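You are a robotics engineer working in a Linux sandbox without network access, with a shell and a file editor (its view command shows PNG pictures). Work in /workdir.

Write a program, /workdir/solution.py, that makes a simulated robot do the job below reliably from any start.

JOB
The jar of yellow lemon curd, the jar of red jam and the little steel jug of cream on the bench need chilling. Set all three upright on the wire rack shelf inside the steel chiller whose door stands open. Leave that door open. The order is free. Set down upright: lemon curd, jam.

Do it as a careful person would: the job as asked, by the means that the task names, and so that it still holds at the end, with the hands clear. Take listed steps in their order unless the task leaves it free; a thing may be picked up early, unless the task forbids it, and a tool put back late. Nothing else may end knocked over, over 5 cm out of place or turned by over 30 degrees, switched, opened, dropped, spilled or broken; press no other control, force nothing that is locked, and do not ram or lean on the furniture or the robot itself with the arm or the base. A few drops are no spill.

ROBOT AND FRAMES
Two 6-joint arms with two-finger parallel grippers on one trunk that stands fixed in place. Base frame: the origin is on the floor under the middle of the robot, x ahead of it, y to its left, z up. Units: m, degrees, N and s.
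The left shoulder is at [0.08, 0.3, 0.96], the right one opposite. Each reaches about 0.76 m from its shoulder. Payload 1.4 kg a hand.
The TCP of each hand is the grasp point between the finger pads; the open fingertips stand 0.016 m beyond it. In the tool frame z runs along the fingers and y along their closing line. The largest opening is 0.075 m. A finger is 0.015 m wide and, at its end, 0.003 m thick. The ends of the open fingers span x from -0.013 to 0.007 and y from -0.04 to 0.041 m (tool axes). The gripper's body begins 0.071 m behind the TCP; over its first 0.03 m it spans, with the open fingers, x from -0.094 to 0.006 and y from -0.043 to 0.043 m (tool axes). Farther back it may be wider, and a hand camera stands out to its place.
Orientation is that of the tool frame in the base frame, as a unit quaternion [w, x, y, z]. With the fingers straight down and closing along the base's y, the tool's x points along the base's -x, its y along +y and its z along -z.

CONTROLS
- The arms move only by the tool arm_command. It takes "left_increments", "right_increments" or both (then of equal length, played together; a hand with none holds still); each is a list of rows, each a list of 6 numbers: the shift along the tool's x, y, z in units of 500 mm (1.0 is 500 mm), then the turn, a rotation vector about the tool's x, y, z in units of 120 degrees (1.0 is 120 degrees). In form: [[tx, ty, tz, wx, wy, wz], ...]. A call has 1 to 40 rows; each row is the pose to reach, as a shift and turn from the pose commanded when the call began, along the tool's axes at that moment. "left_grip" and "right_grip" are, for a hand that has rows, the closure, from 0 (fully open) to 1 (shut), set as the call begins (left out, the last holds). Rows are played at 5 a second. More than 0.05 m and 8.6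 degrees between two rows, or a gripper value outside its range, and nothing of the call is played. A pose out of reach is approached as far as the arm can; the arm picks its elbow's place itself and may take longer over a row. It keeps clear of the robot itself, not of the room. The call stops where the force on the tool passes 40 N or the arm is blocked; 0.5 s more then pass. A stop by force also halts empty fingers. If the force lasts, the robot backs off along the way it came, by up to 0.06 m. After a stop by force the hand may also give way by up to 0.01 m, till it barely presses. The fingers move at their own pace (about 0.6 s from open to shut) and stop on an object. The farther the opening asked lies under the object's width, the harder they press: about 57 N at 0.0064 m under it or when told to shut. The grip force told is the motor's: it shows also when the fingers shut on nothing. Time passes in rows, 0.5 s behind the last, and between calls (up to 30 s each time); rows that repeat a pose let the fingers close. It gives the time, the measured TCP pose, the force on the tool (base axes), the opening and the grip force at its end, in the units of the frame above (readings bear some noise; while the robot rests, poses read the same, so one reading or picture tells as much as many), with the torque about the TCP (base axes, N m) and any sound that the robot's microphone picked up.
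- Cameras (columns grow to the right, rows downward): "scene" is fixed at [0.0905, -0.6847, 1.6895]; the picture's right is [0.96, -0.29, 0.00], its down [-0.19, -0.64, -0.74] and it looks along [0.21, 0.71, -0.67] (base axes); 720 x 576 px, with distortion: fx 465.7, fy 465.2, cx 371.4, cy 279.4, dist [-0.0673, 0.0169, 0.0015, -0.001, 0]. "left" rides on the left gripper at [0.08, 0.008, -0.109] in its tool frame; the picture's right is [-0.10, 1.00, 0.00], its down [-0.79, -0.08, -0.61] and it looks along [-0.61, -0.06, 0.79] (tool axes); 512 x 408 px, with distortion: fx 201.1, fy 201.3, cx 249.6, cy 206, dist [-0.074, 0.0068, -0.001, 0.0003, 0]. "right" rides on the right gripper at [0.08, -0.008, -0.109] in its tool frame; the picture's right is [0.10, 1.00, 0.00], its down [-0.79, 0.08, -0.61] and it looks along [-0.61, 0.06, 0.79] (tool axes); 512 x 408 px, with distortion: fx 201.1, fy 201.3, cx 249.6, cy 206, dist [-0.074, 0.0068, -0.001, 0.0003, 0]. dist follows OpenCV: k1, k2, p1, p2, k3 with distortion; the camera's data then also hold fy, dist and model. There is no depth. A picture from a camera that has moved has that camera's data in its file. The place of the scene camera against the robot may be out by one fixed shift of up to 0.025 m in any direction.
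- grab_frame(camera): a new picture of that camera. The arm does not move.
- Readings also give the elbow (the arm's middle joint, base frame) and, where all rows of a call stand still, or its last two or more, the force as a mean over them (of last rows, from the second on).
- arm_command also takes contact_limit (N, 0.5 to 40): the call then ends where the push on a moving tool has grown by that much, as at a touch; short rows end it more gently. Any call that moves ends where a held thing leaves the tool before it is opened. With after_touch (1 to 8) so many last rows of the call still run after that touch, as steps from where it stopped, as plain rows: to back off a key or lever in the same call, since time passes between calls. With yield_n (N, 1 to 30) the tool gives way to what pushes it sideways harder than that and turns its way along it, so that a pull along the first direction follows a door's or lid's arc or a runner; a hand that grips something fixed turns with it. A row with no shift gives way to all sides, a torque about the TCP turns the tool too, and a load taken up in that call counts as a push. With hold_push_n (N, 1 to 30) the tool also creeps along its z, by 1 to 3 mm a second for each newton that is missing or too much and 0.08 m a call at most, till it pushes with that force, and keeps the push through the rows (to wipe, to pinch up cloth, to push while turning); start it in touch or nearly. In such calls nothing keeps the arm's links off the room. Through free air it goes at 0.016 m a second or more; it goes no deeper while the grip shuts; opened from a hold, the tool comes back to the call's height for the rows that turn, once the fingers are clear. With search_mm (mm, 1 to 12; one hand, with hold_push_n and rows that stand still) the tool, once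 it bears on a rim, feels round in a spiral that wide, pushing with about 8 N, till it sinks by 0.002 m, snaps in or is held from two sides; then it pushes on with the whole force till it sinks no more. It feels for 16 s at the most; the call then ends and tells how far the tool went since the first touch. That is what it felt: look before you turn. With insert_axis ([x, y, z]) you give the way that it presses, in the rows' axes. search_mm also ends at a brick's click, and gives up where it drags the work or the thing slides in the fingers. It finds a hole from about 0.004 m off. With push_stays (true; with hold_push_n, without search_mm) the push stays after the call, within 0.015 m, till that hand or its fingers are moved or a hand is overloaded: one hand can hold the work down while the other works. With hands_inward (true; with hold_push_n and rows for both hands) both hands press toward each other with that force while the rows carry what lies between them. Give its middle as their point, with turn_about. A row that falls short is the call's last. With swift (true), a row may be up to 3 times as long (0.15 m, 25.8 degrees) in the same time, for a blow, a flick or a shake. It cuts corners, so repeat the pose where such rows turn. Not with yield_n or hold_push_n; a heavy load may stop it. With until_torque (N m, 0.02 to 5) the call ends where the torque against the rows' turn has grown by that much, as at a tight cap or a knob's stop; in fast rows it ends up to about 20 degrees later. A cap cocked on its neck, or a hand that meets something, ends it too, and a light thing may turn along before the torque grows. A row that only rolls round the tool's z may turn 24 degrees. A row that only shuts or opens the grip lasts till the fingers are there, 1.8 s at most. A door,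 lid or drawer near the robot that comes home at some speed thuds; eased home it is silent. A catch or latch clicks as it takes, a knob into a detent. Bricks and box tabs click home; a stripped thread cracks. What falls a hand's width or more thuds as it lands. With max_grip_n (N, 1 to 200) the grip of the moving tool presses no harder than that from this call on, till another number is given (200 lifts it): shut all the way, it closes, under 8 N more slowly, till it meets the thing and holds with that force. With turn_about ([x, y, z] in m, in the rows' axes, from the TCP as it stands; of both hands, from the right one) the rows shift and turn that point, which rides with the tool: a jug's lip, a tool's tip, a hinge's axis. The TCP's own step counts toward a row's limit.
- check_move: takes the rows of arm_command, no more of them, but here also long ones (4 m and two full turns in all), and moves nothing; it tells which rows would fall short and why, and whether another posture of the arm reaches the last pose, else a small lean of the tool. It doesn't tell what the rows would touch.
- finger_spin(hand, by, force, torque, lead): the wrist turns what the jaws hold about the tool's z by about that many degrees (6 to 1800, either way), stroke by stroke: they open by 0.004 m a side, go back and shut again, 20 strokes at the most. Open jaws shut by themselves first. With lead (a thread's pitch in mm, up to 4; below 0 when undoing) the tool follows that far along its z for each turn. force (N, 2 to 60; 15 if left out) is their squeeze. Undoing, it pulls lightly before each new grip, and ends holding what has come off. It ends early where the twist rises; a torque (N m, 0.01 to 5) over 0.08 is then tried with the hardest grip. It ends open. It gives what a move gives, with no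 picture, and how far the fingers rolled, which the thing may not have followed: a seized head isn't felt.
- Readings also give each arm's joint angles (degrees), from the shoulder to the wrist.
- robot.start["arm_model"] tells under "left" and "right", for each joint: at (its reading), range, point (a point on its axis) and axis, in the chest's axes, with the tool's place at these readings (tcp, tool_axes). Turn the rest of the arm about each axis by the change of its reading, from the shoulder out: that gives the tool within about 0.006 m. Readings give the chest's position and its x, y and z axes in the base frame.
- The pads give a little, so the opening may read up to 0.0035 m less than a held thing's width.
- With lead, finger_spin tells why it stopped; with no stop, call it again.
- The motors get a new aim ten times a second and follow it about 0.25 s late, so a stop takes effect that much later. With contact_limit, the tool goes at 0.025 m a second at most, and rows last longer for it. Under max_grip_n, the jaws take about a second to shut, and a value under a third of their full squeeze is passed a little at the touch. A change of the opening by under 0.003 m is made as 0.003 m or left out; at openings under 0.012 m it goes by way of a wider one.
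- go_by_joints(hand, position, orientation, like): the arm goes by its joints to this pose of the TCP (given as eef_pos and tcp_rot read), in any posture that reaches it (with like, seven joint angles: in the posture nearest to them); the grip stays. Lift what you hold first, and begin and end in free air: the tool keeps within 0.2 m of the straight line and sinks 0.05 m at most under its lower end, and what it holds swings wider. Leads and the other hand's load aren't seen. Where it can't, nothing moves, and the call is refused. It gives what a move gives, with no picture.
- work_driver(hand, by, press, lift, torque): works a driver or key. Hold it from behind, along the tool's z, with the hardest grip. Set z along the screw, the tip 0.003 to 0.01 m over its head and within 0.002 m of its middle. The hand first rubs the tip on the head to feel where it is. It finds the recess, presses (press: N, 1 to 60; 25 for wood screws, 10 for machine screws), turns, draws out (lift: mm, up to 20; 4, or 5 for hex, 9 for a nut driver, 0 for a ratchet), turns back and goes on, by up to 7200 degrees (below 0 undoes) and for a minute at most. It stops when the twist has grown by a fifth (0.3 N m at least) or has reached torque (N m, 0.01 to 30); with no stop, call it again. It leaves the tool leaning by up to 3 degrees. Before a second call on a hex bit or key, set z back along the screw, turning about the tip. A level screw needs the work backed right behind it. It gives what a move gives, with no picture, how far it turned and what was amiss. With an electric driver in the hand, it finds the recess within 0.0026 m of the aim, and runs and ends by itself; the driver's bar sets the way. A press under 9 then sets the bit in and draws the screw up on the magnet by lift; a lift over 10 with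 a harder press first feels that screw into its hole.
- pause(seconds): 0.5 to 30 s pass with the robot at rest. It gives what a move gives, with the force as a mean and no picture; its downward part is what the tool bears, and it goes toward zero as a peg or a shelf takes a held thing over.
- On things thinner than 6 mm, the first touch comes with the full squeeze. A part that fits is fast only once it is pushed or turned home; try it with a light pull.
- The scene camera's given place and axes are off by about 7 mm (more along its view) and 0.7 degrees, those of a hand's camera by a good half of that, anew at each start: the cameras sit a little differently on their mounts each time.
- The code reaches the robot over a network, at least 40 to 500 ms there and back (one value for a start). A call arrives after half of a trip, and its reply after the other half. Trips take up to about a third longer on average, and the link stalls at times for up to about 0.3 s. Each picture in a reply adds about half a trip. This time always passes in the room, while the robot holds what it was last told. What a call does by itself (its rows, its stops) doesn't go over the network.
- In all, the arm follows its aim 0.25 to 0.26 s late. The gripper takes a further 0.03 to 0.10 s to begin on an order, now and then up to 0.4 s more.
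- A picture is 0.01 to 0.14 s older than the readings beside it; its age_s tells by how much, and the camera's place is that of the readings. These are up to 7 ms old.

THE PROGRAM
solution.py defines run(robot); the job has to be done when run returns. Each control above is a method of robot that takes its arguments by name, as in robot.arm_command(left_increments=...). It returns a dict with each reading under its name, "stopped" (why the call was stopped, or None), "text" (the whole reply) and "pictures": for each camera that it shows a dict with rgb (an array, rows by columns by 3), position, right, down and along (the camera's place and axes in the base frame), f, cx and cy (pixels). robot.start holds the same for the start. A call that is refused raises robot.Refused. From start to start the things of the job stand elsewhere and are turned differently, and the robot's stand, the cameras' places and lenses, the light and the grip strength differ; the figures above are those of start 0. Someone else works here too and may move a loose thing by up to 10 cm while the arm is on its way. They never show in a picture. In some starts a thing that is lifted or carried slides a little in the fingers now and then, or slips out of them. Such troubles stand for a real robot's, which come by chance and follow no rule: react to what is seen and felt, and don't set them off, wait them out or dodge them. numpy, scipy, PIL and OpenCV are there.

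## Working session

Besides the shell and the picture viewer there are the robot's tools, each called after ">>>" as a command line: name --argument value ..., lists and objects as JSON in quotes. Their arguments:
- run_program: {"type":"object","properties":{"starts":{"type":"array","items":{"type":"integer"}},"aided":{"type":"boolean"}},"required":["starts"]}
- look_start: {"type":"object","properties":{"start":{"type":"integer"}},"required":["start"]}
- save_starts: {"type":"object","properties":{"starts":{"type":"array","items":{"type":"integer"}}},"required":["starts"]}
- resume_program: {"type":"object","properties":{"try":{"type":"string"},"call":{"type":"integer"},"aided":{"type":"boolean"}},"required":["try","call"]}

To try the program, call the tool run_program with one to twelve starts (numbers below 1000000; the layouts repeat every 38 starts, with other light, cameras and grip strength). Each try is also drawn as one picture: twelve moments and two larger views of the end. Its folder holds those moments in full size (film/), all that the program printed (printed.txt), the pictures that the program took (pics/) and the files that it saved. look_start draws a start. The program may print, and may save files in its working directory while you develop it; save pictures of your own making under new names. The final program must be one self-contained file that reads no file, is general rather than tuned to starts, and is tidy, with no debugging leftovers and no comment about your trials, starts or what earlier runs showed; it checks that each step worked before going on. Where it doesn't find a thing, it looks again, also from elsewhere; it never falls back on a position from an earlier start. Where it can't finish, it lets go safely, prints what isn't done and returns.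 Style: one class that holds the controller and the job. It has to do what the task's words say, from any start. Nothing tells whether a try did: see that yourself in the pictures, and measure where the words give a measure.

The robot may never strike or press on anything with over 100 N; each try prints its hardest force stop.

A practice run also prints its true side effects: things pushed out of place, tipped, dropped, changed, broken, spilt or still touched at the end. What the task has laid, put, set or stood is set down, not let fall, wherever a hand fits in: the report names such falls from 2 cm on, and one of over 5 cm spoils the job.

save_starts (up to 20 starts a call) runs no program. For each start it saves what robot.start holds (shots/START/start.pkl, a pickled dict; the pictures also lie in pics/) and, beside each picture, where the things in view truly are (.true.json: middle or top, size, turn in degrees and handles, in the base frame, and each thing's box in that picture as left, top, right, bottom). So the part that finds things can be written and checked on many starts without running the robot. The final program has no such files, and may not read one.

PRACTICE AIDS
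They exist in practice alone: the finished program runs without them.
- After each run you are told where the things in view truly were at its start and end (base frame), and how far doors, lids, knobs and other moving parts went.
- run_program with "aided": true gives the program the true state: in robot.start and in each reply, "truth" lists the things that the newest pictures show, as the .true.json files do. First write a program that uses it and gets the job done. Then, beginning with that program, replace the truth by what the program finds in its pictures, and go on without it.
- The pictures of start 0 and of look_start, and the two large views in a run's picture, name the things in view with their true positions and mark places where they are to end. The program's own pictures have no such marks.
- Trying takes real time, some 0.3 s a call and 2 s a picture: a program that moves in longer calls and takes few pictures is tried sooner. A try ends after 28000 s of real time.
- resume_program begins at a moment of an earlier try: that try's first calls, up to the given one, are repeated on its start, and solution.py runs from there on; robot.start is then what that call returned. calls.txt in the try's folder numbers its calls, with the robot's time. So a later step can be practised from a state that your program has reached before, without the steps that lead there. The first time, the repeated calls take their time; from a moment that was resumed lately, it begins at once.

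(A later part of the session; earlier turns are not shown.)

>>> run_program --starts '[82,120,109,147,89,127,113,108,111,112,114,115]' --aided true

```text
start 82: the program ran to its end; ended at 536 s after 369 calls; force stops 0; side effects: none; picture: runs/052_start82/film.png
truly, at the start (base frame, m): little milk jug middle [0.495, -0.054, 0.93], turned 99.0 degrees; lemon curd jar middle [0.413, 0.072, 0.957], turned 135.0 degrees; strawberry jam jar middle [0.417, -0.227, 0.957], turned 165.0 degrees; left dough roll middle [0.4, -0.362, 0.92], turned 90.0 degrees; small dough roll tray middle [0.4, -0.412, 0.906], turned -90.0 degrees; right dough roll middle [0.4, -0.462, 0.92], turned 90.0 degrees; spare lids drawer middle [0.524, 0.23, 0.711], slid to 0.0 (shut 0.0, open 0.42); blast chiller door middle [0.196, 0.469, 1.105], turned to 90.0 degrees (shut 0.0, open 100.0); dough prover door middle [0.498, -0.351, 1.106], turned to 0.0 degrees (shut 0.0, open 100.0); prover water dish middle [0.59, -0.44, 0.968], turned 90.0 degrees; water jug middle [0.436, -0.697, 0.965], turned -130.0 degrees; bulk cupboard left door middle [0.378, -0.308, 0.501], turned to 0.0 degrees (shut 0.0, open 100.0)
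truly, at the end (base frame, m): little milk jug middle [0.543, 0.243, 1.09], turned 161.0 degrees; lemon curd jar middle [0.557, 0.366, 1.117], turned 136.0 degrees; strawberry jam jar middle [0.557, 0.117, 1.117], turned 177.0 degrees; blast chiller door middle [0.196, 0.469, 1.105], turned to 90.0 degrees (shut 0.0, open 100.0); left dough roll middle [0.4, -0.362, 0.92], turned 90.0 degrees; dough prover door middle [0.498, -0.351, 1.106], turned to 0.0 degrees (shut 0.0, open 100.0); small dough roll tray middle [0.4, -0.412, 0.906], turned -90.0 degrees; right dough roll middle [0.4, -0.462, 0.92], turned 90.0 degrees; blast chiller switch middle [0.475, 0.07, 1.346], turned to 0.0 degrees (shut 0.0, open 24.0); prover water dish middle [0.59, -0.44, 0.968], turned 90.0 degrees; mint leaves drawer middle [0.128, 0.439, 1.462], slid to 0.0 (shut 0.0, open 0.115); sugar mint leaf middle [0.09, 0.458, 1.453], turned 3.0 degrees
truly, parts that move: spare lids drawer slides from 0 (shut) to 420 (open) mm: 0 at the start, 0 to 0 on the way, 0 at the end; blast chiller door turns from 0 (shut) to 100 (open) degrees: 90 at the start, 90 to 90 on the way, 90 at the end; dough prover door turns from 0 (shut) to 100 (open) degrees: 0 at the start, 0 to 0 on the way, 0 at the end; bulk cupboard left door turns from 0 (shut) to 100 (open) degrees: 0 at the start, 0 to 0 on the way, 0 at the end; blast chiller switch turns from 0 (shut) to 24 (open) degrees: 0 at the start, 0 to 0 on the way, 0 at the end; mint leaves drawer slides from 0 (shut) to 115 (open) mm: 0 at the start, 0 to 0 on the way, 0 at the end; dough prover switch turns from 0 (shut) to 24 (open) degrees: 0 at the start, 0 to 0 on the way, 0 at the end
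78 sag lemon curd (6) ('(0 2 5)', 1)
214 PLAN jug l 1.39 DRAW(31 -305) h-12 p23 
258 MOVED little milk jug (-31 7 0) tilt 0 survey
280 PLAN jug l 0.72 DRAW(1 -291) h6 p23 
305 PLAN jug r 0.72 DRAW(1 -299) h-6 p23 
326 PLAN jug r 0.75 DRAW(4 -297) h-6 p23 
369 MOVED little milk jug (-30 5 0) tilt 0 survey
382 PLAN jug l 0.84 (-47 -289) h-36 p28 -> RELAY (-280) h0
405 PLAN jug l 0.79 (-47 -290) h-36 p28 -> RELAY (-280) h0
460 MOVED little milk jug (-4 4 -34) tilt 0 survey
534 END cpu 135

start 120: the program ran to its end; ended at 447 s after 313 calls; force stops 0; side effects: none; picture: runs/052_start120/film.png
truly, at the start (base frame, m): little milk jug middle [0.495, -0.054, 0.93], turned 99.0 degrees; lemon curd jar middle [0.413, 0.072, 0.957], turned 135.0 degrees; strawberry jam jar middle [0.417, -0.227, 0.957], turned 165.0 degrees; left dough roll middle [0.4, -0.362, 0.92], turned 90.0 degrees; small dough roll tray middle [0.4, -0.412, 0.906], turned -90.0 degrees; right dough roll middle [0.4, -0.462, 0.92], turned 90.0 degrees; spare lids drawer middle [0.524, 0.23, 0.711], slid to 0.0 (shut 0.0, open 0.42); blast chiller door middle [0.196, 0.469, 1.105], turned to 90.0 degrees (shut 0.0, open 100.0); dough prover door middle [0.498, -0.351, 1.106], turned to 0.0 degrees (shut 0.0, open 100.0); prover water dish middle [0.59, -0.44, 0.968], turned 90.0 degrees; water jug middle [0.436, -0.697, 0.965], turned -130.0 degrees; bulk cupboard left door middle [0.378, -0.308, 0.501], turned to 0.0 degrees (shut 0.0, open 100.0)
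truly, at the end (base frame, m): little milk jug middle [0.54, 0.118, 1.09], turned 158.0 degrees; lemon curd jar middle [0.554, 0.238, 1.117], turned 135.0 degrees; strawberry jam jar middle [0.558, 0.367, 1.117], turned -177.0 degrees; blast chiller door middle [0.196, 0.469, 1.105], turned to 90.0 degrees (shut 0.0, open 100.0); left dough roll middle [0.4, -0.362, 0.92], turned 90.0 degrees; dough prover door middle [0.498, -0.351, 1.106], turned to 0.0 degrees (shut 0.0, open 100.0); small dough roll tray middle [0.4, -0.412, 0.906], turned -90.0 degrees; right dough roll middle [0.4, -0.462, 0.92], turned 90.0 degrees; blast chiller switch middle [0.475, 0.07, 1.346], turned to 0.0 degrees (shut 0.0, open 24.0); prover water dish middle [0.59, -0.44, 0.968], turned 90.0 degrees; mint leaves drawer middle [0.128, 0.439, 1.462], slid to 0.0 (shut 0.0, open 0.115)
truly, parts that move: spare lids drawer slides from 0 (shut) to 420 (open) mm: 0 at the start, 0 to 0 on the way, 0 at the end; blast chiller door turns from 0 (shut) to 100 (open) degrees: 90 at the start, 90 to 90 on the way, 90 at the end; dough prover door turns from 0 (shut) to 100 (open) degrees: 0 at the start, 0 to 0 on the way, 0 at the end; bulk cupboard left door turns from 0 (shut) to 100 (open) degrees: 0 at the start, 0 to 0 on the way, 0 at the end; blast chiller switch turns from 0 (shut) to 24 (open) degrees: 0 at the start, 0 to 0 on the way, 0 at the end; mint leaves drawer slides from 0 (shut) to 115 (open) mm: 0 at the start, 0 to 0 on the way, 0 at the end
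124 MOVED strawberry jam jar (7 61 0) tilt 0 approach
124 close jam (-7 -59 1)  
Trouble: the jam is no longer where it was.
230 PLAN jug l 1.43 DRAW(30 -309) h-18 p23 
274 MOVED little milk jug (-29 11 0) tilt 0 survey
288 PLAN jug l 0.75 DRAW(4 -290) h6 p23 
338 MOVED little milk jug (-32 -3 0) tilt 0 survey
351 PLAN jug r 0.78 (-48 -293) h-30 p17 -> rack (-125) h9
372 PLAN jug r 0.70 (-48 -294) h-30 p17 -> rack (-125) h6
445 END cpu 114

start 109: the program ran to its end; ended at 422 s after 281 calls; force stops 0; side effects: none; picture: runs/052_start109/film.png
truly, at the start (base frame, m): little milk jug middle [0.602, 0.156, 0.93], turned 11.0 degrees; blast chiller shelf top [0.75, 0.44, 1.06], turned 90.0 degrees; lemon curd jar middle [0.513, 0.253, 0.957], turned 63.0 degrees; strawberry jam jar middle [0.515, -0.001, 0.957], turned 9.0 degrees; right dough roll middle [0.5, -0.258, 0.92], turned 90.0 degrees; small dough roll tray middle [0.5, -0.208, 0.906], turned -90.0 degrees; left dough roll middle [0.5, -0.158, 0.92], turned 90.0 degrees; water jug middle [0.536, -0.497, 0.965], turned -130.0 degrees; spare lids drawer middle [0.624, 0.43, 0.711], slid to 0.0 (shut 0.0, open 0.42); prover water dish middle [0.69, -0.24, 0.968], turned 90.0 degrees; dough prover door middle [0.598, -0.151, 1.106], turned to 0.0 degrees (shut 0.0, open 100.0); blast chiller door middle [0.296, 0.669, 1.105], turned to 90.0 degrees (shut 0.0, open 100.0)
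truly, at the end (base frame, m): little milk jug middle [0.669, 0.442, 1.09], turned 14.0 degrees; lemon curd jar middle [0.653, 0.315, 1.117], turned 63.0 degrees; strawberry jam jar middle [0.652, 0.568, 1.117], turned 9.0 degrees; right dough roll middle [0.5, -0.258, 0.92], turned 90.0 degrees; small dough roll tray middle [0.5, -0.208, 0.906], turned -90.0 degrees; left dough roll middle [0.5, -0.158, 0.92], turned 90.0 degrees; dough prover door middle [0.598, -0.151, 1.106], turned to 0.0 degrees (shut 0.0, open 100.0); blast chiller door middle [0.296, 0.669, 1.105], turned to 90.0 degrees (shut 0.0, open 100.0); water jug middle [0.536, -0.497, 0.965], turned -130.0 degrees; blast chiller switch middle [0.575, 0.27, 1.346], turned to 0.0 degrees (shut 0.0, open 24.0)
truly, parts that move: spare lids drawer slides from 0 (shut) to 420 (open) mm: 0 at the start, 0 to 0 on the way, 0 at the end; dough prover door turns from 0 (shut) to 100 (open) degrees: 0 at the start, 0 to 0 on the way, 0 at the end; blast chiller door turns from 0 (shut) to 100 (open) degrees: 90 at the start, 90 to 90 on the way, 90 at the end; blast chiller switch turns from 0 (shut) to 24 (open) degrees: 0 at the start, 0 to 0 on the way, 0 at the end; mint leaves drawer slides from 0 (shut) to 115 (open) mm: 0 at the start, 0 to 0 on the way, 0 at the end
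222 PLAN jug l 1.38 DRAW(31 -281) h12 p23 
241 close jug (-1 1 -0) handle 115 
244 close jug (-2 0 -0) handle 115 
247 close jug (-2 0 -0) handle 121 
270 MOVED little milk jug (-30 -5 0) tilt 0 survey
286 PLAN jug l 0.70 DRAW(-2 -288) h6 p23 
303 close jug (-2 0 -0) handle 60 
306 close jug (-2 1 -0) handle 60 
310 close jug (-2 -0 -0) handle 60 
334 MOVED little milk jug (-31 -1 0) tilt 0 survey
420 END cpu 80

start 147: the program ran to its end; ended at 360 s after 249 calls; force stops 0; side effects: none; picture: runs/052_start147/film.png
truly, at the start (base frame, m): little milk jug middle [0.602, 0.156, 0.93], turned 11.0 degrees; blast chiller shelf top [0.75, 0.44, 1.06], turned 90.0 degrees; lemon curd jar middle [0.513, 0.253, 0.957], turned 63.0 degrees; strawberry jam jar middle [0.515, -0.001, 0.957], turned 9.0 degrees; right dough roll middle [0.5, -0.258, 0.92], turned 90.0 degrees; small dough roll tray middle [0.5, -0.208, 0.906], turned -90.0 degrees; left dough roll middle [0.5, -0.158, 0.92], turned 90.0 degrees; water jug middle [0.536, -0.497, 0.965], turned -130.0 degrees; spare lids drawer middle [0.624, 0.43, 0.711], slid to 0.0 (shut 0.0, open 0.42); prover water dish middle [0.69, -0.24, 0.968], turned 90.0 degrees; dough prover door middle [0.598, -0.151, 1.106], turned to 0.0 degrees (shut 0.0, open 100.0)
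truly, at the end (base frame, m): little milk jug middle [0.661, 0.569, 1.09], turned 9.0 degrees; lemon curd jar middle [0.653, 0.318, 1.117], turned 63.0 degrees; strawberry jam jar middle [0.658, 0.443, 1.117], turned 10.0 degrees; right dough roll middle [0.5, -0.258, 0.92], turned 90.0 degrees; small dough roll tray middle [0.5, -0.208, 0.906], turned -90.0 degrees; left dough roll middle [0.5, -0.158, 0.92], turned 90.0 degrees; dough prover door middle [0.598, -0.151, 1.106], turned to 0.0 degrees (shut 0.0, open 100.0); blast chiller door middle [0.296, 0.669, 1.105], turned to 90.0 degrees (shut 0.0, open 100.0); water jug middle [0.536, -0.497, 0.965], turned -130.0 degrees; blast chiller switch middle [0.575, 0.27, 1.346], turned to 0.0 degrees (shut 0.0, open 24.0)
truly, parts that move: spare lids drawer slides from 0 (shut) to 420 (open) mm: 0 at the start, 0 to 0 on the way, 0 at the end; dough prover door turns from 0 (shut) to 100 (open) degrees: 0 at the start, 0 to 0 on the way, 0 at the end; blast chiller switch turns from 0 (shut) to 24 (open) degrees: 0 at the start, 0 to 0 on the way, 0 at the end; blast chiller door turns from 0 (shut) to 100 (open) degrees: 90 at the start, 90 to 90 on the way, 90 at the end; mint leaves drawer slides from 0 (shut) to 115 (open) mm: 0 at the start, 0 to 0 on the way, 0 at the end
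211 PLAN jug l 1.39 DRAW(31 -281) h12 p23 
230 close jug (2 -1 -1) handle 115 
232 close jug (-1 -1 0) handle 115 
235 close jug (-1 0 0) handle 115 
257 MOVED little milk jug (-32 -5 0) tilt 0 survey
291 close jug (-2 -0 0) handle 60 
294 close jug (-3 0 -0) handle 60 
298 close jug (-1 1 1) handle 60 
358 END cpu 73

start 89: the program crashed; ended at 970 s after 542 calls; force stops 0; side effects: none; picture: runs/052_start89/film.png
truly, at the start (base frame, m): little milk jug middle [0.363, 0.048, 0.93], turned 37.0 degrees; lemon curd jar middle [0.36, 0.211, 0.957], turned -30.0 degrees; strawberry jam jar middle [0.489, -0.101, 0.957], turned 54.0 degrees; blast chiller door middle [0.146, 0.419, 1.105], turned to 90.0 degrees (shut 0.0, open 100.0); right dough roll middle [0.35, -0.302, 0.92], turned 90.0 degrees; dough prover door middle [0.448, -0.401, 1.106], turned to 0.0 degrees (shut 0.0, open 100.0); small dough roll tray middle [0.35, -0.252, 0.906], turned -90.0 degrees; left dough roll middle [0.35, -0.202, 0.92], turned 90.0 degrees; water jug middle [0.386, -0.747, 0.965], turned -130.0 degrees; spare lids drawer middle [0.474, 0.18, 0.711], slid to 0.0 (shut 0.0, open 0.42); blast chiller switch middle [0.425, 0.02, 1.346], turned to 0.0 degrees (shut 0.0, open 24.0)
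truly, at the end (base frame, m): little milk jug middle [0.503, 0.192, 1.09], turned 26.0 degrees; blast chiller shelf top [0.6, 0.19, 1.06], turned 90.0 degrees; lemon curd jar middle [0.503, 0.068, 1.117], turned -62.0 degrees; strawberry jam jar middle [0.451, -0.098, 0.957], turned 57.0 degrees; left dough roll middle [0.35, -0.202, 0.92], turned 90.0 degrees; right dough roll middle [0.35, -0.302, 0.92], turned 90.0 degrees; small dough roll tray middle [0.35, -0.252, 0.906], turned -90.0 degrees; dough prover door middle [0.448, -0.401, 1.106], turned to -0.0 degrees (shut 0.0, open 100.0); blast chiller switch middle [0.425, 0.02, 1.346], turned to 0.0 degrees (shut 0.0, open 24.0); prover water dish middle [0.54, -0.49, 0.968], turned 90.0 degrees
truly, parts that move: blast chiller door turns from 0 (shut) to 100 (open) degrees: 90 at the start, 90 to 90 on the way, 90 at the end; dough prover door turns from 0 (shut) to 100 (open) degrees: 0 at the start, 0 to 0 on the way, -0 at the end; spare lids drawer slides from 0 (shut) to 420 (open) mm: 0 at the start, 0 to 0 on the way, 0 at the end; blast chiller switch turns from 0 (shut) to 24 (open) degrees: 0 at the start, 0 to 0 on the way, 0 at the end; mint leaves drawer slides from 0 (shut) to 115 (open) mm: 0 at the start, 0 to 0 on the way, 0 at the end
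36 MOVED lemon curd jar (-3 -78 0) tilt 0 survey
36 MOVED lemon curd jar (-1 -14 0) tilt 0 survey
235 PLAN jam l 1.50 DRAW(66 -287) h6 p3 
287 MOVED strawberry jam jar (-11 3 0) tilt 0 survey
303 PLAN jam l 0.77 DRAW(51 -286) h6 p3 
354 MOVED strawberry jam jar (-9 0 0) tilt 0 survey
369 PLAN jam l 0.76 DRAW(45 -286) h6 p3 
434 PLAN jam l 0.76 DRAW(45 -286) h6 p3 
453 close jam (8 3 3)  
457 close jam (10 1 4)  
500 PLAN jam l 0.76 DRAW(45 -286) h6 p3 
522 close jam (9 1 4)  
549 MOVED strawberry jam jar (-7 0 0) tilt 0 survey
565 PLAN jam l 0.71 DRAW(36 -286) h6 p3 
587 close jam (8 1 4)  
614 MOVED strawberry jam jar (-5 0 0) tilt 0 survey
632 PLAN jam l 0.69 DRAW(30 -286) h0 p3 
681 MOVED strawberry jam jar (-6 0 0) tilt 0 survey
696 PLAN jam l 0.65 DRAW(24 -286) h0 p6 
762 PLAN jam l 0.65 DRAW(24 -286) h0 p6 
830 PLAN jam l 0.65 DRAW(24 -286) h0 p6 
900 PLAN jam l 0.65 DRAW(24 -286) h0 p6 
968 END cpu 226
Traceback (most recent call last):
  File "solution.py", line 1303, in run
    job.work()
    ~~~~~~~~^^
  File "solution.py", line 1207, in work
    if self.finished or not (self.attempt(self.advance) or self.attempt(self.recover, 3)):
                             ~~~~~~~~~~~~^^^^^^^^^^^^^^
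  File "solution.py", line 1198, in attempt
    step()
    ~~~~^^
  File "solution.py", line 1177, in advance
    self.shift()
    ~~~~~~~~~~^^
  File "solution.py", line 1147, in shift
    move = self.plan(thing)
  File "solution.py", line 1283, in plan
    m = super().plan(first)
  File "solution.py", line 1027, in plan
    move = min(min(shares, key=effort), key=turn_of)
ValueError: min() iterable argument is empty

start 127: the program crashed; ended at 1051 s after 563 calls; force stops 0; side effects: none; picture: runs/052_start127/film.png
truly, at the start (base frame, m): little milk jug middle [0.363, 0.048, 0.93], turned 37.0 degrees; blast chiller shelf top [0.6, 0.19, 1.06], turned 90.0 degrees; lemon curd jar middle [0.36, 0.211, 0.957], turned -30.0 degrees; strawberry jam jar middle [0.489, -0.101, 0.957], turned 54.0 degrees; blast chiller door middle [0.146, 0.419, 1.105], turned to 90.0 degrees (shut 0.0, open 100.0); right dough roll middle [0.35, -0.302, 0.92], turned 90.0 degrees; dough prover door middle [0.448, -0.401, 1.106], turned to 0.0 degrees (shut 0.0, open 100.0); small dough roll tray middle [0.35, -0.252, 0.906], turned -90.0 degrees; left dough roll middle [0.35, -0.202, 0.92], turned 90.0 degrees; prover water dish middle [0.54, -0.49, 0.968], turned 90.0 degrees; water jug middle [0.386, -0.747, 0.965], turned -130.0 degrees; spare lids drawer middle [0.474, 0.18, 0.711], slid to 0.0 (shut 0.0, open 0.42); blast chiller switch middle [0.425, 0.02, 1.346], turned to 0.0 degrees (shut 0.0, open 24.0)
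truly, at the end (base frame, m): little milk jug middle [0.511, 0.065, 1.09], turned 1.0 degrees; blast chiller shelf top [0.6, 0.19, 1.06], turned 90.0 degrees; lemon curd jar middle [0.505, 0.316, 1.117], turned -15.0 degrees; strawberry jam jar middle [0.451, -0.099, 0.957], turned 56.0 degrees; left dough roll middle [0.35, -0.202, 0.92], turned 90.0 degrees; blast chiller door middle [0.146, 0.419, 1.105], turned to 90.0 degrees (shut 0.0, open 100.0); small dough roll tray middle [0.35, -0.252, 0.906], turned -90.0 degrees; right dough roll middle [0.35, -0.302, 0.92], turned 90.0 degrees; blast chiller switch middle [0.425, 0.02, 1.346], turned to 0.0 degrees (shut 0.0, open 24.0); dough prover door middle [0.448, -0.401, 1.106], turned to 0.0 degrees (shut 0.0, open 100.0); mint leaves drawer middle [0.078, 0.389, 1.462], slid to 0.0 (shut 0.0, open 0.115)
truly, parts that move: blast chiller door turns from 0 (shut) to 100 (open) degrees: 90 at the start, 90 to 90 on the way, 90 at the end; dough prover door turns from 0 (shut) to 100 (open) degrees: 0 at the start, 0 to 0 on the way, 0 at the end; spare lids drawer slides from 0 (shut) to 420 (open) mm: 0 at the start, 0 to 0 on the way, 0 at the end; blast chiller switch turns from 0 (shut) to 24 (open) degrees: 0 at the start, 0 to 0 on the way, 0 at the end; mint leaves drawer slides from 0 (shut) to 115 (open) mm: 0 at the start, 0 to 0 on the way, 0 at the end; silver pearls drawer slides from 0 (shut) to 115 (open) mm: 0 at the start, 0 to 0 on the way, 0 at the end
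79 TEXT put and): the held thing left the tool; the comma (-66 97 1121) ['heard: thudd']
Trouble: the lemon curd slipped out of the fingers.
84 MOVED lemon curd jar (23 104 0) tilt 0 survey
292 PLAN jam l 1.23 DRAW(60 -291) h6 p3 
343 MOVED strawberry jam jar (-10 1 0) tilt 0 survey
358 PLAN jam l 0.94 DRAW(51 -289) h6 p3 
409 MOVED strawberry jam jar (-8 0 0) tilt 0 survey
426 PLAN jam l 0.83 DRAW(42 -289) h6 p3 
497 PLAN jam l 0.85 DRAW(45 -289) h0 p6 
566 PLAN jam l 0.88 DRAW(45 -289) h0 p6 
630 PLAN jam l 0.89 DRAW(48 -289) h0 p3 
680 MOVED strawberry jam jar (-6 0 0) tilt 0 survey
698 PLAN jam l 0.76 DRAW(42 -292) h0 p6 
764 PLAN jam l 0.84 DRAW(39 -289) h6 p3 
833 PLAN jam l 0.78 DRAW(33 -289) h0 p3 
903 PLAN jam l 0.75 DRAW(33 -289) h0 p3 
954 MOVED strawberry jam jar (-11 1 0) tilt 0 survey
982 PLAN jam r 0.71 DRAW(27 -289) h0 p6 
1048 END cpu 232
Traceback (most recent call last):
  File "solution.py", line 1303, in run
    job.work()
    ~~~~~~~~^^
  File "solution.py", line 1207, in work
    if self.finished or not (self.attempt(self.advance) or self.attempt(self.recover, 3)):
                             ~~~~~~~~~~~~^^^^^^^^^^^^^^
  File "solution.py", line 1198, in attempt
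    step()
    ~~~~^^
  File "solution.py", line 1177, in advance
    self.shift()
    ~~~~~~~~~~^^
  File "solution.py", line 1147, in shift
    move = self.plan(thing)
  File "solution.py", line 1283, in plan
    m = super().plan(first)
  File "solution.py", line 1027, in plan
    move = min(min(shares, key=effort), key=turn_of)
ValueError: min() iterable argument is empty

start 113: the program ran to its end; ended at 384 s after 263 calls; force stops 0; side effects: none; picture: runs/052_start113/film.png
truly, at the start (base frame, m): little milk jug middle [0.507, -0.049, 0.93], turned 97.0 degrees; lemon curd jar middle [0.478, 0.06, 0.957], turned 37.0 degrees; strawberry jam jar middle [0.457, -0.173, 0.957], turned -164.0 degrees; left dough roll middle [0.45, -0.306, 0.92], turned 90.0 degrees; small dough roll tray middle [0.45, -0.356, 0.906], turned -90.0 degrees; right dough roll middle [0.45, -0.406, 0.92], turned 90.0 degrees; blast chiller door middle [0.246, 0.519, 1.105], turned to 90.0 degrees (shut 0.0, open 100.0); spare lids drawer middle [0.574, 0.28, 0.711], slid to 0.0 (shut 0.0, open 0.42); dough prover door middle [0.548, -0.301, 1.106], turned to 0.0 degrees (shut 0.0, open 100.0); prover water dish middle [0.64, -0.39, 0.968], turned 90.0 degrees; water jug middle [0.486, -0.647, 0.965], turned -130.0 degrees; bulk cupboard left door middle [0.428, -0.258, 0.501], turned to 0.0 degrees (shut 0.0, open 100.0)
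truly, at the end (base frame, m): little milk jug middle [0.59, 0.294, 1.09], turned 166.0 degrees; lemon curd jar middle [0.605, 0.166, 1.117], turned 36.0 degrees; strawberry jam jar middle [0.601, 0.417, 1.117], turned -144.0 degrees; blast chiller door middle [0.246, 0.519, 1.105], turned to 90.0 degrees (shut 0.0, open 100.0); left dough roll middle [0.45, -0.306, 0.92], turned 90.0 degrees; small dough roll tray middle [0.45, -0.356, 0.906], turned -90.0 degrees; right dough roll middle [0.45, -0.406, 0.92], turned 90.0 degrees; dough prover door middle [0.548, -0.301, 1.106], turned to 0.0 degrees (shut 0.0, open 100.0); blast chiller switch middle [0.525, 0.12, 1.346], turned to 0.0 degrees (shut 0.0, open 24.0); prover water dish middle [0.64, -0.39, 0.968], turned 90.0 degrees; mint leaves drawer middle [0.178, 0.489, 1.462], slid to 0.0 (shut 0.0, open 0.115)
truly, parts that move: blast chiller door turns from 0 (shut) to 100 (open) degrees: 90 at the start, 90 to 90 on the way, 90 at the end; spare lids drawer slides from 0 (shut) to 420 (open) mm: 0 at the start, 0 to 0 on the way, 0 at the end; dough prover door turns from 0 (shut) to 100 (open) degrees: 0 at the start, 0 to 0 on the way, 0 at the end; bulk cupboard left door turns from 0 (shut) to 100 (open) degrees: 0 at the start, 0 to 0 on the way, 0 at the end; blast chiller switch turns from 0 (shut) to 24 (open) degrees: 0 at the start, 0 to 0 on the way, 0 at the end; mint leaves drawer slides from 0 (shut) to 115 (open) mm: 0 at the start, 0 to 0 on the way, 0 at the end; dough prover switch turns from 0 (shut) to 24 (open) degrees: 0 at the start, 0 to 0 on the way, 0 at the end
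225 PLAN jug l 1.19 (-26 -345) h-36 p35 -> RELAY (-360) h0
292 MOVED little milk jug (0 -2 -29) tilt 0 survey
381 END cpu 67

start 108: the program ran to its end; ended at 225 s after 201 calls; force stops 0; side effects: none; picture: runs/052_start108/film.png
truly, at the start (base frame, m): little milk jug middle [0.538, 0.317, 0.93], turned -109.0 degrees; blast chiller shelf top [0.75, 0.44, 1.06], turned 90.0 degrees; lemon curd jar middle [0.486, 0.504, 0.957], turned -177.0 degrees; strawberry jam jar middle [0.481, 0.178, 0.957], turned 91.0 degrees; water jug middle [0.536, -0.497, 0.965], turned -130.0 degrees; right dough roll middle [0.5, -0.031, 0.92], turned 90.0 degrees; blast chiller door middle [0.296, 0.669, 1.105], turned to 90.0 degrees (shut 0.0, open 100.0); prover water dish middle [0.69, -0.24, 0.968], turned 90.0 degrees; dough prover door middle [0.598, -0.151, 1.106], turned to 0.0 degrees (shut 0.0, open 100.0); small dough roll tray middle [0.5, 0.019, 0.906], turned -90.0 degrees; nutmeg pot middle [0.582, -0.372, 0.567], turned -86.0 degrees; left dough roll middle [0.5, 0.069, 0.92], turned 90.0 degrees; bulk cupboard left door middle [0.478, -0.108, 0.501], turned to 0.0 degrees (shut 0.0, open 100.0)
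truly, at the end (base frame, m): little milk jug middle [0.644, 0.437, 1.09], turned -152.0 degrees; lemon curd jar middle [0.65, 0.565, 1.117], turned -174.0 degrees; strawberry jam jar middle [0.651, 0.315, 1.117], turned 91.0 degrees; left dough roll middle [0.5, 0.069, 0.92], turned 90.0 degrees; dough prover door middle [0.598, -0.151, 1.106], turned to 0.0 degrees (shut 0.0, open 100.0); right dough roll middle [0.5, -0.031, 0.92], turned 90.0 degrees; blast chiller door middle [0.296, 0.669, 1.105], turned to 90.0 degrees (shut 0.0, open 100.0); water jug middle [0.536, -0.497, 0.965], turned -130.0 degrees; small dough roll tray middle [0.5, 0.019, 0.906], turned -90.0 degrees; blast chiller switch middle [0.575, 0.27, 1.346], turned to 0.0 degrees (shut 0.0, open 24.0)
truly, parts that move: blast chiller door turns from 0 (shut) to 100 (open) degrees: 90 at the start, 90 to 90 on the way, 90 at the end; dough prover door turns from 0 (shut) to 100 (open) degrees: 0 at the start, 0 to 0 on the way, 0 at the end; bulk cupboard left door turns from 0 (shut) to 100 (open) degrees: 0 at the start, 0 to 0 on the way, 0 at the end; blast chiller switch turns from 0 (shut) to 24 (open) degrees: 0 at the start, 0 to 0 on the way, 0 at the end; dough prover switch turns from 0 (shut) to 24 (open) degrees: 0 at the start, 0 to 0 on the way, 0 at the end; spare lids drawer slides from 0 (shut) to 420 (open) mm: 0 at the start, 0 to 0 on the way, 0 at the end; mint leaves drawer slides from 0 (shut) to 115 (open) mm: 0 at the start, 0 to 0 on the way, 0 at the end
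163 PLAN jug l 0.52 (-45 -116) h30 p17 -> rack (0) h0
193 sag jug (11) ('(2 0 5)', 9)
225 END cpu 53

start 111: the program ran to its end; ended at 461 s after 386 calls; force stops 0; side effects: none; picture: runs/052_start111/film.png
truly, at the start (base frame, m): little milk jug middle [0.492, -0.257, 0.93], turned 83.0 degrees; blast chiller shelf top [0.75, 0.19, 1.06], turned 90.0 degrees; lemon curd jar middle [0.54, -0.041, 0.957], turned 111.0 degrees; strawberry jam jar middle [0.55, -0.361, 0.957], turned -4.0 degrees; blast chiller door middle [0.296, 0.419, 1.105], turned to 90.0 degrees (shut 0.0, open 100.0); left dough roll middle [0.5, -0.489, 0.92], turned 90.0 degrees; small dough roll tray middle [0.5, -0.539, 0.906], turned -90.0 degrees; spare lids drawer middle [0.624, 0.18, 0.711], slid to 0.0 (shut 0.0, open 0.42); right dough roll middle [0.5, -0.589, 0.92], turned 90.0 degrees; dough prover door middle [0.598, -0.401, 1.106], turned to -0.0 degrees (shut 0.0, open 100.0); bulk cupboard left door middle [0.478, -0.358, 0.501], turned to 0.0 degrees (shut 0.0, open 100.0); prover water dish middle [0.69, -0.49, 0.968], turned 90.0 degrees
truly, at the end (base frame, m): little milk jug middle [0.651, 0.317, 1.09], turned 157.0 degrees; lemon curd jar middle [0.654, 0.187, 1.117], turned 114.0 degrees; strawberry jam jar middle [0.655, 0.061, 1.117], turned 24.0 degrees; blast chiller door middle [0.296, 0.419, 1.105], turned to 90.0 degrees (shut 0.0, open 100.0); left dough roll middle [0.5, -0.489, 0.92], turned 90.0 degrees; dough prover door middle [0.598, -0.401, 1.106], turned to -0.0 degrees (shut 0.0, open 100.0); mint leaves drawer middle [0.228, 0.389, 1.462], slid to 0.0 (shut 0.0, open 0.115); small dough roll tray middle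 [0.5, -0.539, 0.906], turned -90.0 degrees; marzipan fruit drawer middle [0.078, 0.389, 1.462], slid to 0.0 (shut 0.0, open 0.115); right dough roll middle [0.5, -0.589, 0.92], turned 90.0 degrees
truly, parts that move: blast chiller door turns from 0 (shut) to 100 (open) degrees: 90 at the start, 90 to 90 on the way, 90 at the end; spare lids drawer slides from 0 (shut) to 420 (open) mm: 0 at the start, 0 to 0 on the way, 0 at the end; dough prover door turns from 0 (shut) to 100 (open) degrees: -0 at the start, -0 to -0 on the way, -0 at the end; bulk cupboard left door turns from 0 (shut) to 100 (open) degrees: 0 at the start, 0 to 0 on the way, 0 at the end; mint leaves drawer slides from 0 (shut) to 115 (open) mm: 0 at the start, 0 to 0 on the way, 0 at the end; marzipan fruit drawer slides from 0 (shut) to 115 (open) mm: 0 at the start, 0 to 0 on the way, 0 at the end; blast chiller switch turns from 0 (shut) to 24 (open) degrees: 0 at the start, 0 to 0 on the way, 0 at the end; silver pearls drawer slides from 0 (shut) to 115 (open) mm: 0 at the start, 0 to 0 on the way, 0 at the end
190 PLAN jam r 0.33 (-27 -551) h0 p20 -> RELAY (-440) h0
199 MOVED strawberry jam jar (-30 71 0) tilt 0 approach
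199 close jam (33 -71 1)  
Trouble: the jam is no longer where it was.
220 PLAN jam r 0.27 (-60 -481) h0 p6 -> RELAY (-440) h0
270 MOVED strawberry jam jar (2 1 -37) tilt 0 survey
322 TEXT put and): the held thing left the tool; the comma (-76 -401 1056) []
Trouble: the jam slipped out of the fingers.
326 MOVED strawberry jam jar (1 -4 0) tilt 0 survey
367 TEXT put and): the held thing left the tool; the comma (-73 -406 1069) []
Trouble: the jam slipped out of the fingers.
460 END cpu 111

start 112: the program ran to its end; ended at 364 s after 296 calls; force stops 0; side effects: none; picture: runs/052_start112/film.png
truly, at the start (base frame, m): little milk jug middle [0.457, 0.049, 0.93], turned -46.0 degrees; lemon curd jar middle [0.45, 0.237, 0.957], turned 150.0 degrees; strawberry jam jar middle [0.452, -0.059, 0.957], turned -114.0 degrees; right dough roll middle [0.45, -0.281, 0.92], turned 90.0 degrees; small dough roll tray middle [0.45, -0.231, 0.906], turned -90.0 degrees; left dough roll middle [0.45, -0.181, 0.92], turned 90.0 degrees; blast chiller door middle [0.246, 0.419, 1.105], turned to 90.0 degrees (shut 0.0, open 100.0); spare lids drawer middle [0.574, 0.18, 0.711], slid to 0.0 (shut 0.0, open 0.42); dough prover door middle [0.548, -0.401, 1.106], turned to 0.0 degrees (shut 0.0, open 100.0); prover water dish middle [0.64, -0.49, 0.968], turned 90.0 degrees; bulk cupboard left door middle [0.428, -0.358, 0.501], turned to 0.0 degrees (shut 0.0, open 100.0)
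truly, at the end (base frame, m): little milk jug middle [0.608, 0.058, 1.09], turned -22.0 degrees; lemon curd jar middle [0.602, 0.316, 1.117], turned 156.0 degrees; strawberry jam jar middle [0.611, 0.191, 1.117], turned -132.0 degrees; blast chiller door middle [0.246, 0.419, 1.105], turned to 90.0 degrees (shut 0.0, open 100.0); right dough roll middle [0.45, -0.281, 0.92], turned 90.0 degrees; small dough roll tray middle [0.45, -0.231, 0.906], turned -90.0 degrees; left dough roll middle [0.45, -0.181, 0.92], turned 90.0 degrees; dough prover door middle [0.548, -0.401, 1.106], turned to 0.0 degrees (shut 0.0, open 100.0); mint leaves drawer middle [0.178, 0.389, 1.462], slid to 0.0 (shut 0.0, open 0.115)
truly, parts that move: blast chiller door turns from 0 (shut) to 100 (open) degrees: 90 at the start, 90 to 90 on the way, 90 at the end; spare lids drawer slides from 0 (shut) to 420 (open) mm: 0 at the start, 0 to 0 on the way, 0 at the end; dough prover door turns from 0 (shut) to 100 (open) degrees: 0 at the start, 0 to 0 on the way, 0 at the end; bulk cupboard left door turns from 0 (shut) to 100 (open) degrees: 0 at the start, 0 to 0 on the way, 0 at the end; mint leaves drawer slides from 0 (shut) to 115 (open) mm: 0 at the start, 0 to 0 on the way, 0 at the end; blast chiller switch turns from 0 (shut) to 24 (open) degrees: 0 at the start, 0 to 0 on the way, 0 at the end
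41 MOVED strawberry jam jar (28 -11 0) tilt 0 survey
74 TEXT put and): the held thing left the tool; the comma (-69 -244 1062) []
Trouble: the jam slipped out of the fingers.
78 MOVED strawberry jam jar (-11 6 0) tilt 0 survey
273 TEXT pick 3 (left hand): the held thing left the tool;  (-86 -131 962) []
Trouble: the jug slipped out of the fingers.
363 END cpu 74

start 114: the program ran to its end; ended at 280 s after 232 calls; force stops 0; side effects: none; picture: runs/052_start114/film.png
truly, at the start (base frame, m): little milk jug middle [0.375, 0.078, 0.93], turned -4.0 degrees; lemon curd jar middle [0.346, 0.182, 0.957], turned -105.0 degrees; strawberry jam jar middle [0.392, -0.065, 0.957], turned 8.0 degrees; blast chiller door middle [0.146, 0.419, 1.105], turned to 90.0 degrees (shut 0.0, open 100.0); right dough roll middle [0.35, -0.321, 0.92], turned 90.0 degrees; dough prover door middle [0.448, -0.401, 1.106], turned to 0.0 degrees (shut 0.0, open 100.0); small dough roll tray middle [0.35, -0.271, 0.906], turned -90.0 degrees; left dough roll middle [0.35, -0.221, 0.92], turned 90.0 degrees; prover water dish middle [0.54, -0.49, 0.968], turned 90.0 degrees; water jug middle [0.386, -0.747, 0.965], turned -130.0 degrees; spare lids drawer middle [0.474, 0.18, 0.711], slid to 0.0 (shut 0.0, open 0.42); dough prover switch middle [0.455, -0.56, 1.346], turned to 0.0 degrees (shut 0.0, open 24.0); blast chiller switch middle [0.425, 0.02, 1.346], turned to 0.0 degrees (shut 0.0, open 24.0)
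truly, at the end (base frame, m): little milk jug middle [0.505, 0.061, 1.09], turned -40.0 degrees; lemon curd jar middle [0.507, 0.316, 1.117], turned -69.0 degrees; strawberry jam jar middle [0.504, 0.194, 1.117], turned -10.0 degrees; left dough roll middle [0.35, -0.221, 0.92], turned 90.0 degrees; right dough roll middle [0.35, -0.321, 0.92], turned 90.0 degrees; blast chiller door middle [0.146, 0.419, 1.105], turned to 90.0 degrees (shut 0.0, open 100.0); small dough roll tray middle [0.35, -0.271, 0.906], turned -90.0 degrees; dough prover door middle [0.448, -0.401, 1.106], turned to 0.0 degrees (shut 0.0, open 100.0); blast chiller switch middle [0.425, 0.02, 1.346], turned to 0.0 degrees (shut 0.0, open 24.0); prover water dish middle [0.54, -0.49, 0.968], turned 90.0 degrees; mint leaves drawer middle [0.078, 0.389, 1.462], slid to 0.0 (shut 0.0, open 0.115); spare lids drawer middle [0.474, 0.18, 0.711], slid to 0.0 (shut 0.0, open 0.42)
truly, parts that move: blast chiller door turns from 0 (shut) to 100 (open) degrees: 90 at the start, 90 to 90 on the way, 90 at the end; dough prover door turns from 0 (shut) to 100 (open) degrees: 0 at the start, 0 to 0 on the way, 0 at the end; spare lids drawer slides from 0 (shut) to 420 (open) mm: 0 at the start, 0 to 0 on the way, 0 at the end; dough prover switch turns from 0 (shut) to 24 (open) degrees: 0 at the start, 0 to 0 on the way, 0 at the end; blast chiller switch turns from 0 (shut) to 24 (open) degrees: 0 at the start, 0 to 0 on the way, 0 at the end; mint leaves drawer slides from 0 (shut) to 115 (open) mm: 0 at the start, 0 to 0 on the way, 0 at the end
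279 END cpu 62

start 115: the program ran to its end; ended at 270 s after 238 calls; force stops 0; side effects: none; picture: runs/052_start115/film.png
truly, at the start (base frame, m): little milk jug middle [0.508, -0.013, 0.93], turned 41.0 degrees; lemon curd jar middle [0.51, 0.17, 0.957], turned 59.0 degrees; strawberry jam jar middle [0.544, -0.117, 0.957], turned 165.0 degrees; small dough roll tray middle [0.5, -0.293, 0.906], turned -90.0 degrees; left dough roll middle [0.5, -0.243, 0.92], turned 90.0 degrees; spare lids drawer middle [0.624, 0.33, 0.711], slid to 0.0 (shut 0.0, open 0.42); blast chiller door middle [0.296, 0.569, 1.105], turned to 90.0 degrees (shut 0.0, open 100.0); dough prover door middle [0.598, -0.251, 1.106], turned to 0.0 degrees (shut 0.0, open 100.0); water jug middle [0.536, -0.597, 0.965], turned -130.0 degrees; prover water dish middle [0.69, -0.34, 0.968], turned 90.0 degrees; bulk cupboard left door middle [0.478, -0.208, 0.501], turned to 0.0 degrees (shut 0.0, open 100.0)
truly, at the end (base frame, m): little milk jug middle [0.665, 0.215, 1.09], turned 22.0 degrees; lemon curd jar middle [0.658, 0.339, 1.117], turned 56.0 degrees; strawberry jam jar middle [0.649, 0.462, 1.117], turned 165.0 degrees; blast chiller door middle [0.296, 0.569, 1.105], turned to 90.0 degrees (shut 0.0, open 100.0); left dough roll middle [0.5, -0.243, 0.92], turned 90.0 degrees; small dough roll tray middle [0.5, -0.293, 0.906], turned -90.0 degrees; right dough roll middle [0.5, -0.343, 0.92], turned 90.0 degrees; dough prover door middle [0.598, -0.251, 1.106], turned to 0.0 degrees (shut 0.0, open 100.0)
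truly, parts that move: spare lids drawer slides from 0 (shut) to 420 (open) mm: 0 at the start, 0 to 0 on the way, 0 at the end; blast chiller door turns from 0 (shut) to 100 (open) degrees: 90 at the start, 90 to 90 on the way, 90 at the end; dough prover door turns from 0 (shut) to 100 (open) degrees: 0 at the start, 0 to 0 on the way, 0 at the end; bulk cupboard left door turns from 0 (shut) to 100 (open) degrees: 0 at the start, 0 to 0 on the way, 0 at the end; blast chiller switch turns from 0 (shut) to 24 (open) degrees: 0 at the start, 0 to 0 on the way, 0 at the end; dough prover switch turns from 0 (shut) to 24 (open) degrees: 0 at the start, 0 to 0 on the way, 0 at the end; mint leaves drawer slides from 0 (shut) to 115 (open) mm: 0 at the start, 0 to 0 on the way, 0 at the end
44 MOVED lemon curd jar (16 79 0) tilt 0 approach
44 close lemon curd (-15 -78 1)  
Trouble: the lemon curd is no longer where it was.
269 END cpu 62
```

```bash
cd /workdir && cat dev/calls.py; python dev/calls.py 052_start89 255 290 | cut -c1-190; grep -n "^2[3-9][0-9] " runs/052_start89/log.txt | grep -v route | cut -c1-150 | head -30
```

```text
import sys,pickle,numpy as np
np.set_printoptions(suppress=True,linewidth=200)
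log,calls=pickle.load(open(f'/workdir/runs/{sys.argv[1]}/log.pkl','rb'))
a,b=float(sys.argv[2]),float(sys.argv[3])
for t,h,st,goal,pose,lead,w,F,held in calls:
    if a<=t<=b: e=pose-goal; print(f"{t:.1f} {h[0]} {st} goal {goal[:3].round(3)} {goal[3:5].round()} err {(e[:3]*1e3).round()} {e[3:].round(1)} lead {(lead*1e3).round()} w {w} F {np.round(F)}")
256.0 l approach goal [-0.004 -0.297  1.036] [6. 3.] err [-0. -1. -0.] [ 0.1 -0.1 -0.3] lead [ 4. -0.  2.] w 0.0 F [-5.  8. -1.]
257.2 l approach goal [ 0.007 -0.297  1.038] [6. 3.] err [-1.  1.  1.] [ 0.2  0.3 -0. ] lead [3. 0. 3.] w 0.0 F [-2.  4.  0.]
259.6 l approach goal [ 0.016 -0.295  1.039] [6. 3.] err [ 0. -0. -0.] [ 0.  -0.  -0.1] lead [ 4. -1.  4.] w 0.0 F [-0.  1.  1.]
260.9 l approach goal [ 0.027 -0.295  1.039] [6. 3.] err [ 0.  1. -1.] [-0.3  0.2  0.3] lead [ 4. -0.  3.] w 0.0 F [-2.  1.  1.]
263.4 l approach goal [ 0.043 -0.292  1.038] [6. 3.] err [ 1. -0.  1.] [-0.  -0.4 -0.2] lead [ 3. -1.  3.] w 0.0 F [-4.  6.  0.]
264.8 l approach goal [ 0.059 -0.29   1.039] [6. 3.] err [ 0. -0. -0.] [-0.1 -0.2 -0.1] lead [ 4. -1.  2.] w 0.0 F [-6.  7. -1.]
266.1 l approach goal [ 0.069 -0.289  1.04 ] [6. 3.] err [-3. -0. -0.] [0.3 0.2 0.4] lead [ 4. -1.  2.] w 0.0003 F [-8.  9. -2.]
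267.1 l approach goal [ 0.069 -0.289  1.04 ] [6. 3.] err [-3. -1. -1.] [-0.1  0.3  0.3] lead [ 3. -1.  5.] w 0.0003 F [-7.  8. -2.]
268.2 l approach goal [ 0.069 -0.289  1.04 ] [6. 3.] err [-3. -1. -0.] [-0.   0.2  0.6] lead [2. 0. 8.] w 0.0006 F [-8.  4. -0.]
271.1 l draw_out goal [ 0.069 -0.289  0.991] [6. 9.] err [ -3. -11.  38.] [-0.7 -3.6 -6.3] lead [ 2.  1. 11.] w 0.0 F [-14.  11.   4.]
273.5 l draw_out goal [ 0.03  -0.294  0.991] [6. 9.] err [21. -4. 31.] [ 0.6 -3.6 -7.9] lead [ 2.  1. 11.] w 0.0 F [ 5. -3.  4.]
276.4 l draw_out goal [ 0.03  -0.294  1.04 ] [6. 3.] err [13.  1. -9.] [ 0.1  0.1 -0.2] lead [ 2.  1. 11.] w 0.0 F [ 1.  0. -0.]
277.7 l withdraw goal [ 0.034 -0.293  1.032] [6. 3.] err [-0. -1.  0.] [-0.  -0.   0.1] lead [-7.  1. -3.] w 0.0 F [ 4. -6. -0.]
278.9 l withdraw goal [ 0.025 -0.294  1.032] [6. 3.] err [ 1. -0.  0.] [-0.1  0.1  0.3] lead [-7.  2. -2.] w 0.0 F [ 4. -4. -1.]
280.2 l withdraw goal [ 0.016 -0.295  1.033] [6. 3.] err [-0.  0. -2.] [-0.2 -0.1  0. ] lead [-6.  3. -3.] w 0.0 F [ 3. -4.  0.]
281.5 l withdraw goal [ 0.007 -0.296  1.034] [6. 3.] err [-1.  1.  1.] [ 0.1 -0.3 -0.4] lead [-8.  2. -3.] w 0.0 F [ 2. -2. -1.]
282.7 l withdraw goal [-0.002 -0.297  1.035] [6. 3.] err [ 1. -1.  1.] [ 0.  -0.1 -0.7] lead [-7.  1. -2.] w 0.0 F [ 3. -5. -0.]
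284.0 l withdraw goal [-0.02  -0.299  1.039] [6. 3.] err [-1. -0.  2.] [-0.2  0.  -0. ] lead [-6.  2. -3.] w 0.0 F [ 4. -6. -2.]
285.2 l withdraw goal [-0.03 -0.3   1.04] [6. 3.] err [-0.  1. -3.] [0.1 0.2 0.5] lead [-4.  2. -2.] w 0.0 F [ 2. -5.  0.]
73:235 #26 look survey left True (3 6 -1) [-1.5 -0.9  2.7]
74:235 #27 look survey right True (-5 2 8) [-0.1 -1.3  2.2]
75:235 survey lemon curd (-3 2 1)  
76:235 survey jam (4 4 1)  
77:235 survey jug (3 0 0)  
78:235 PLAN jam l 1.50 DRAW(66 -287) h6 p3 
80:253 grip 0.0 0.0 [-0.018 -0.293  1.035  6.301  2.766  0.56 ]
81:253 #29 look approach left True (-0 -5 -2) [ 1.5 -0.4  0.6]
82:253 close jam (5 0 2)  
83:257 #30 look approach left True (-0 -0 1) [-0.  -0.   0.1]
84:257 close jam (4 0 3)  
85:261 #31 look approach left True (-0 -0 -1) [-0.1  0.3  0. ]
86:261 close jam (7 1 4)  
87:287 grip 0.075 0.0745 [-0.03  -0.299  1.037  6.166  3.162  0.393]
88:287 MOVED strawberry jam jar (-11 3 0) tilt 0 survey
89:287 #32 look survey left True (2 2 -2) [-0.1 -0.5 -0. ]
90:287 #33 look survey right True (0 0 0) [-0.1  0.  -0.1]
91:287 survey lemon curd (-3 2 1)  
92:287 survey jam (3 3 1)  
93:287 survey jug (-0 2 0)  
94:287 PLAN jam l 0.83 DRAW(54 -285) h6 p3 
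```

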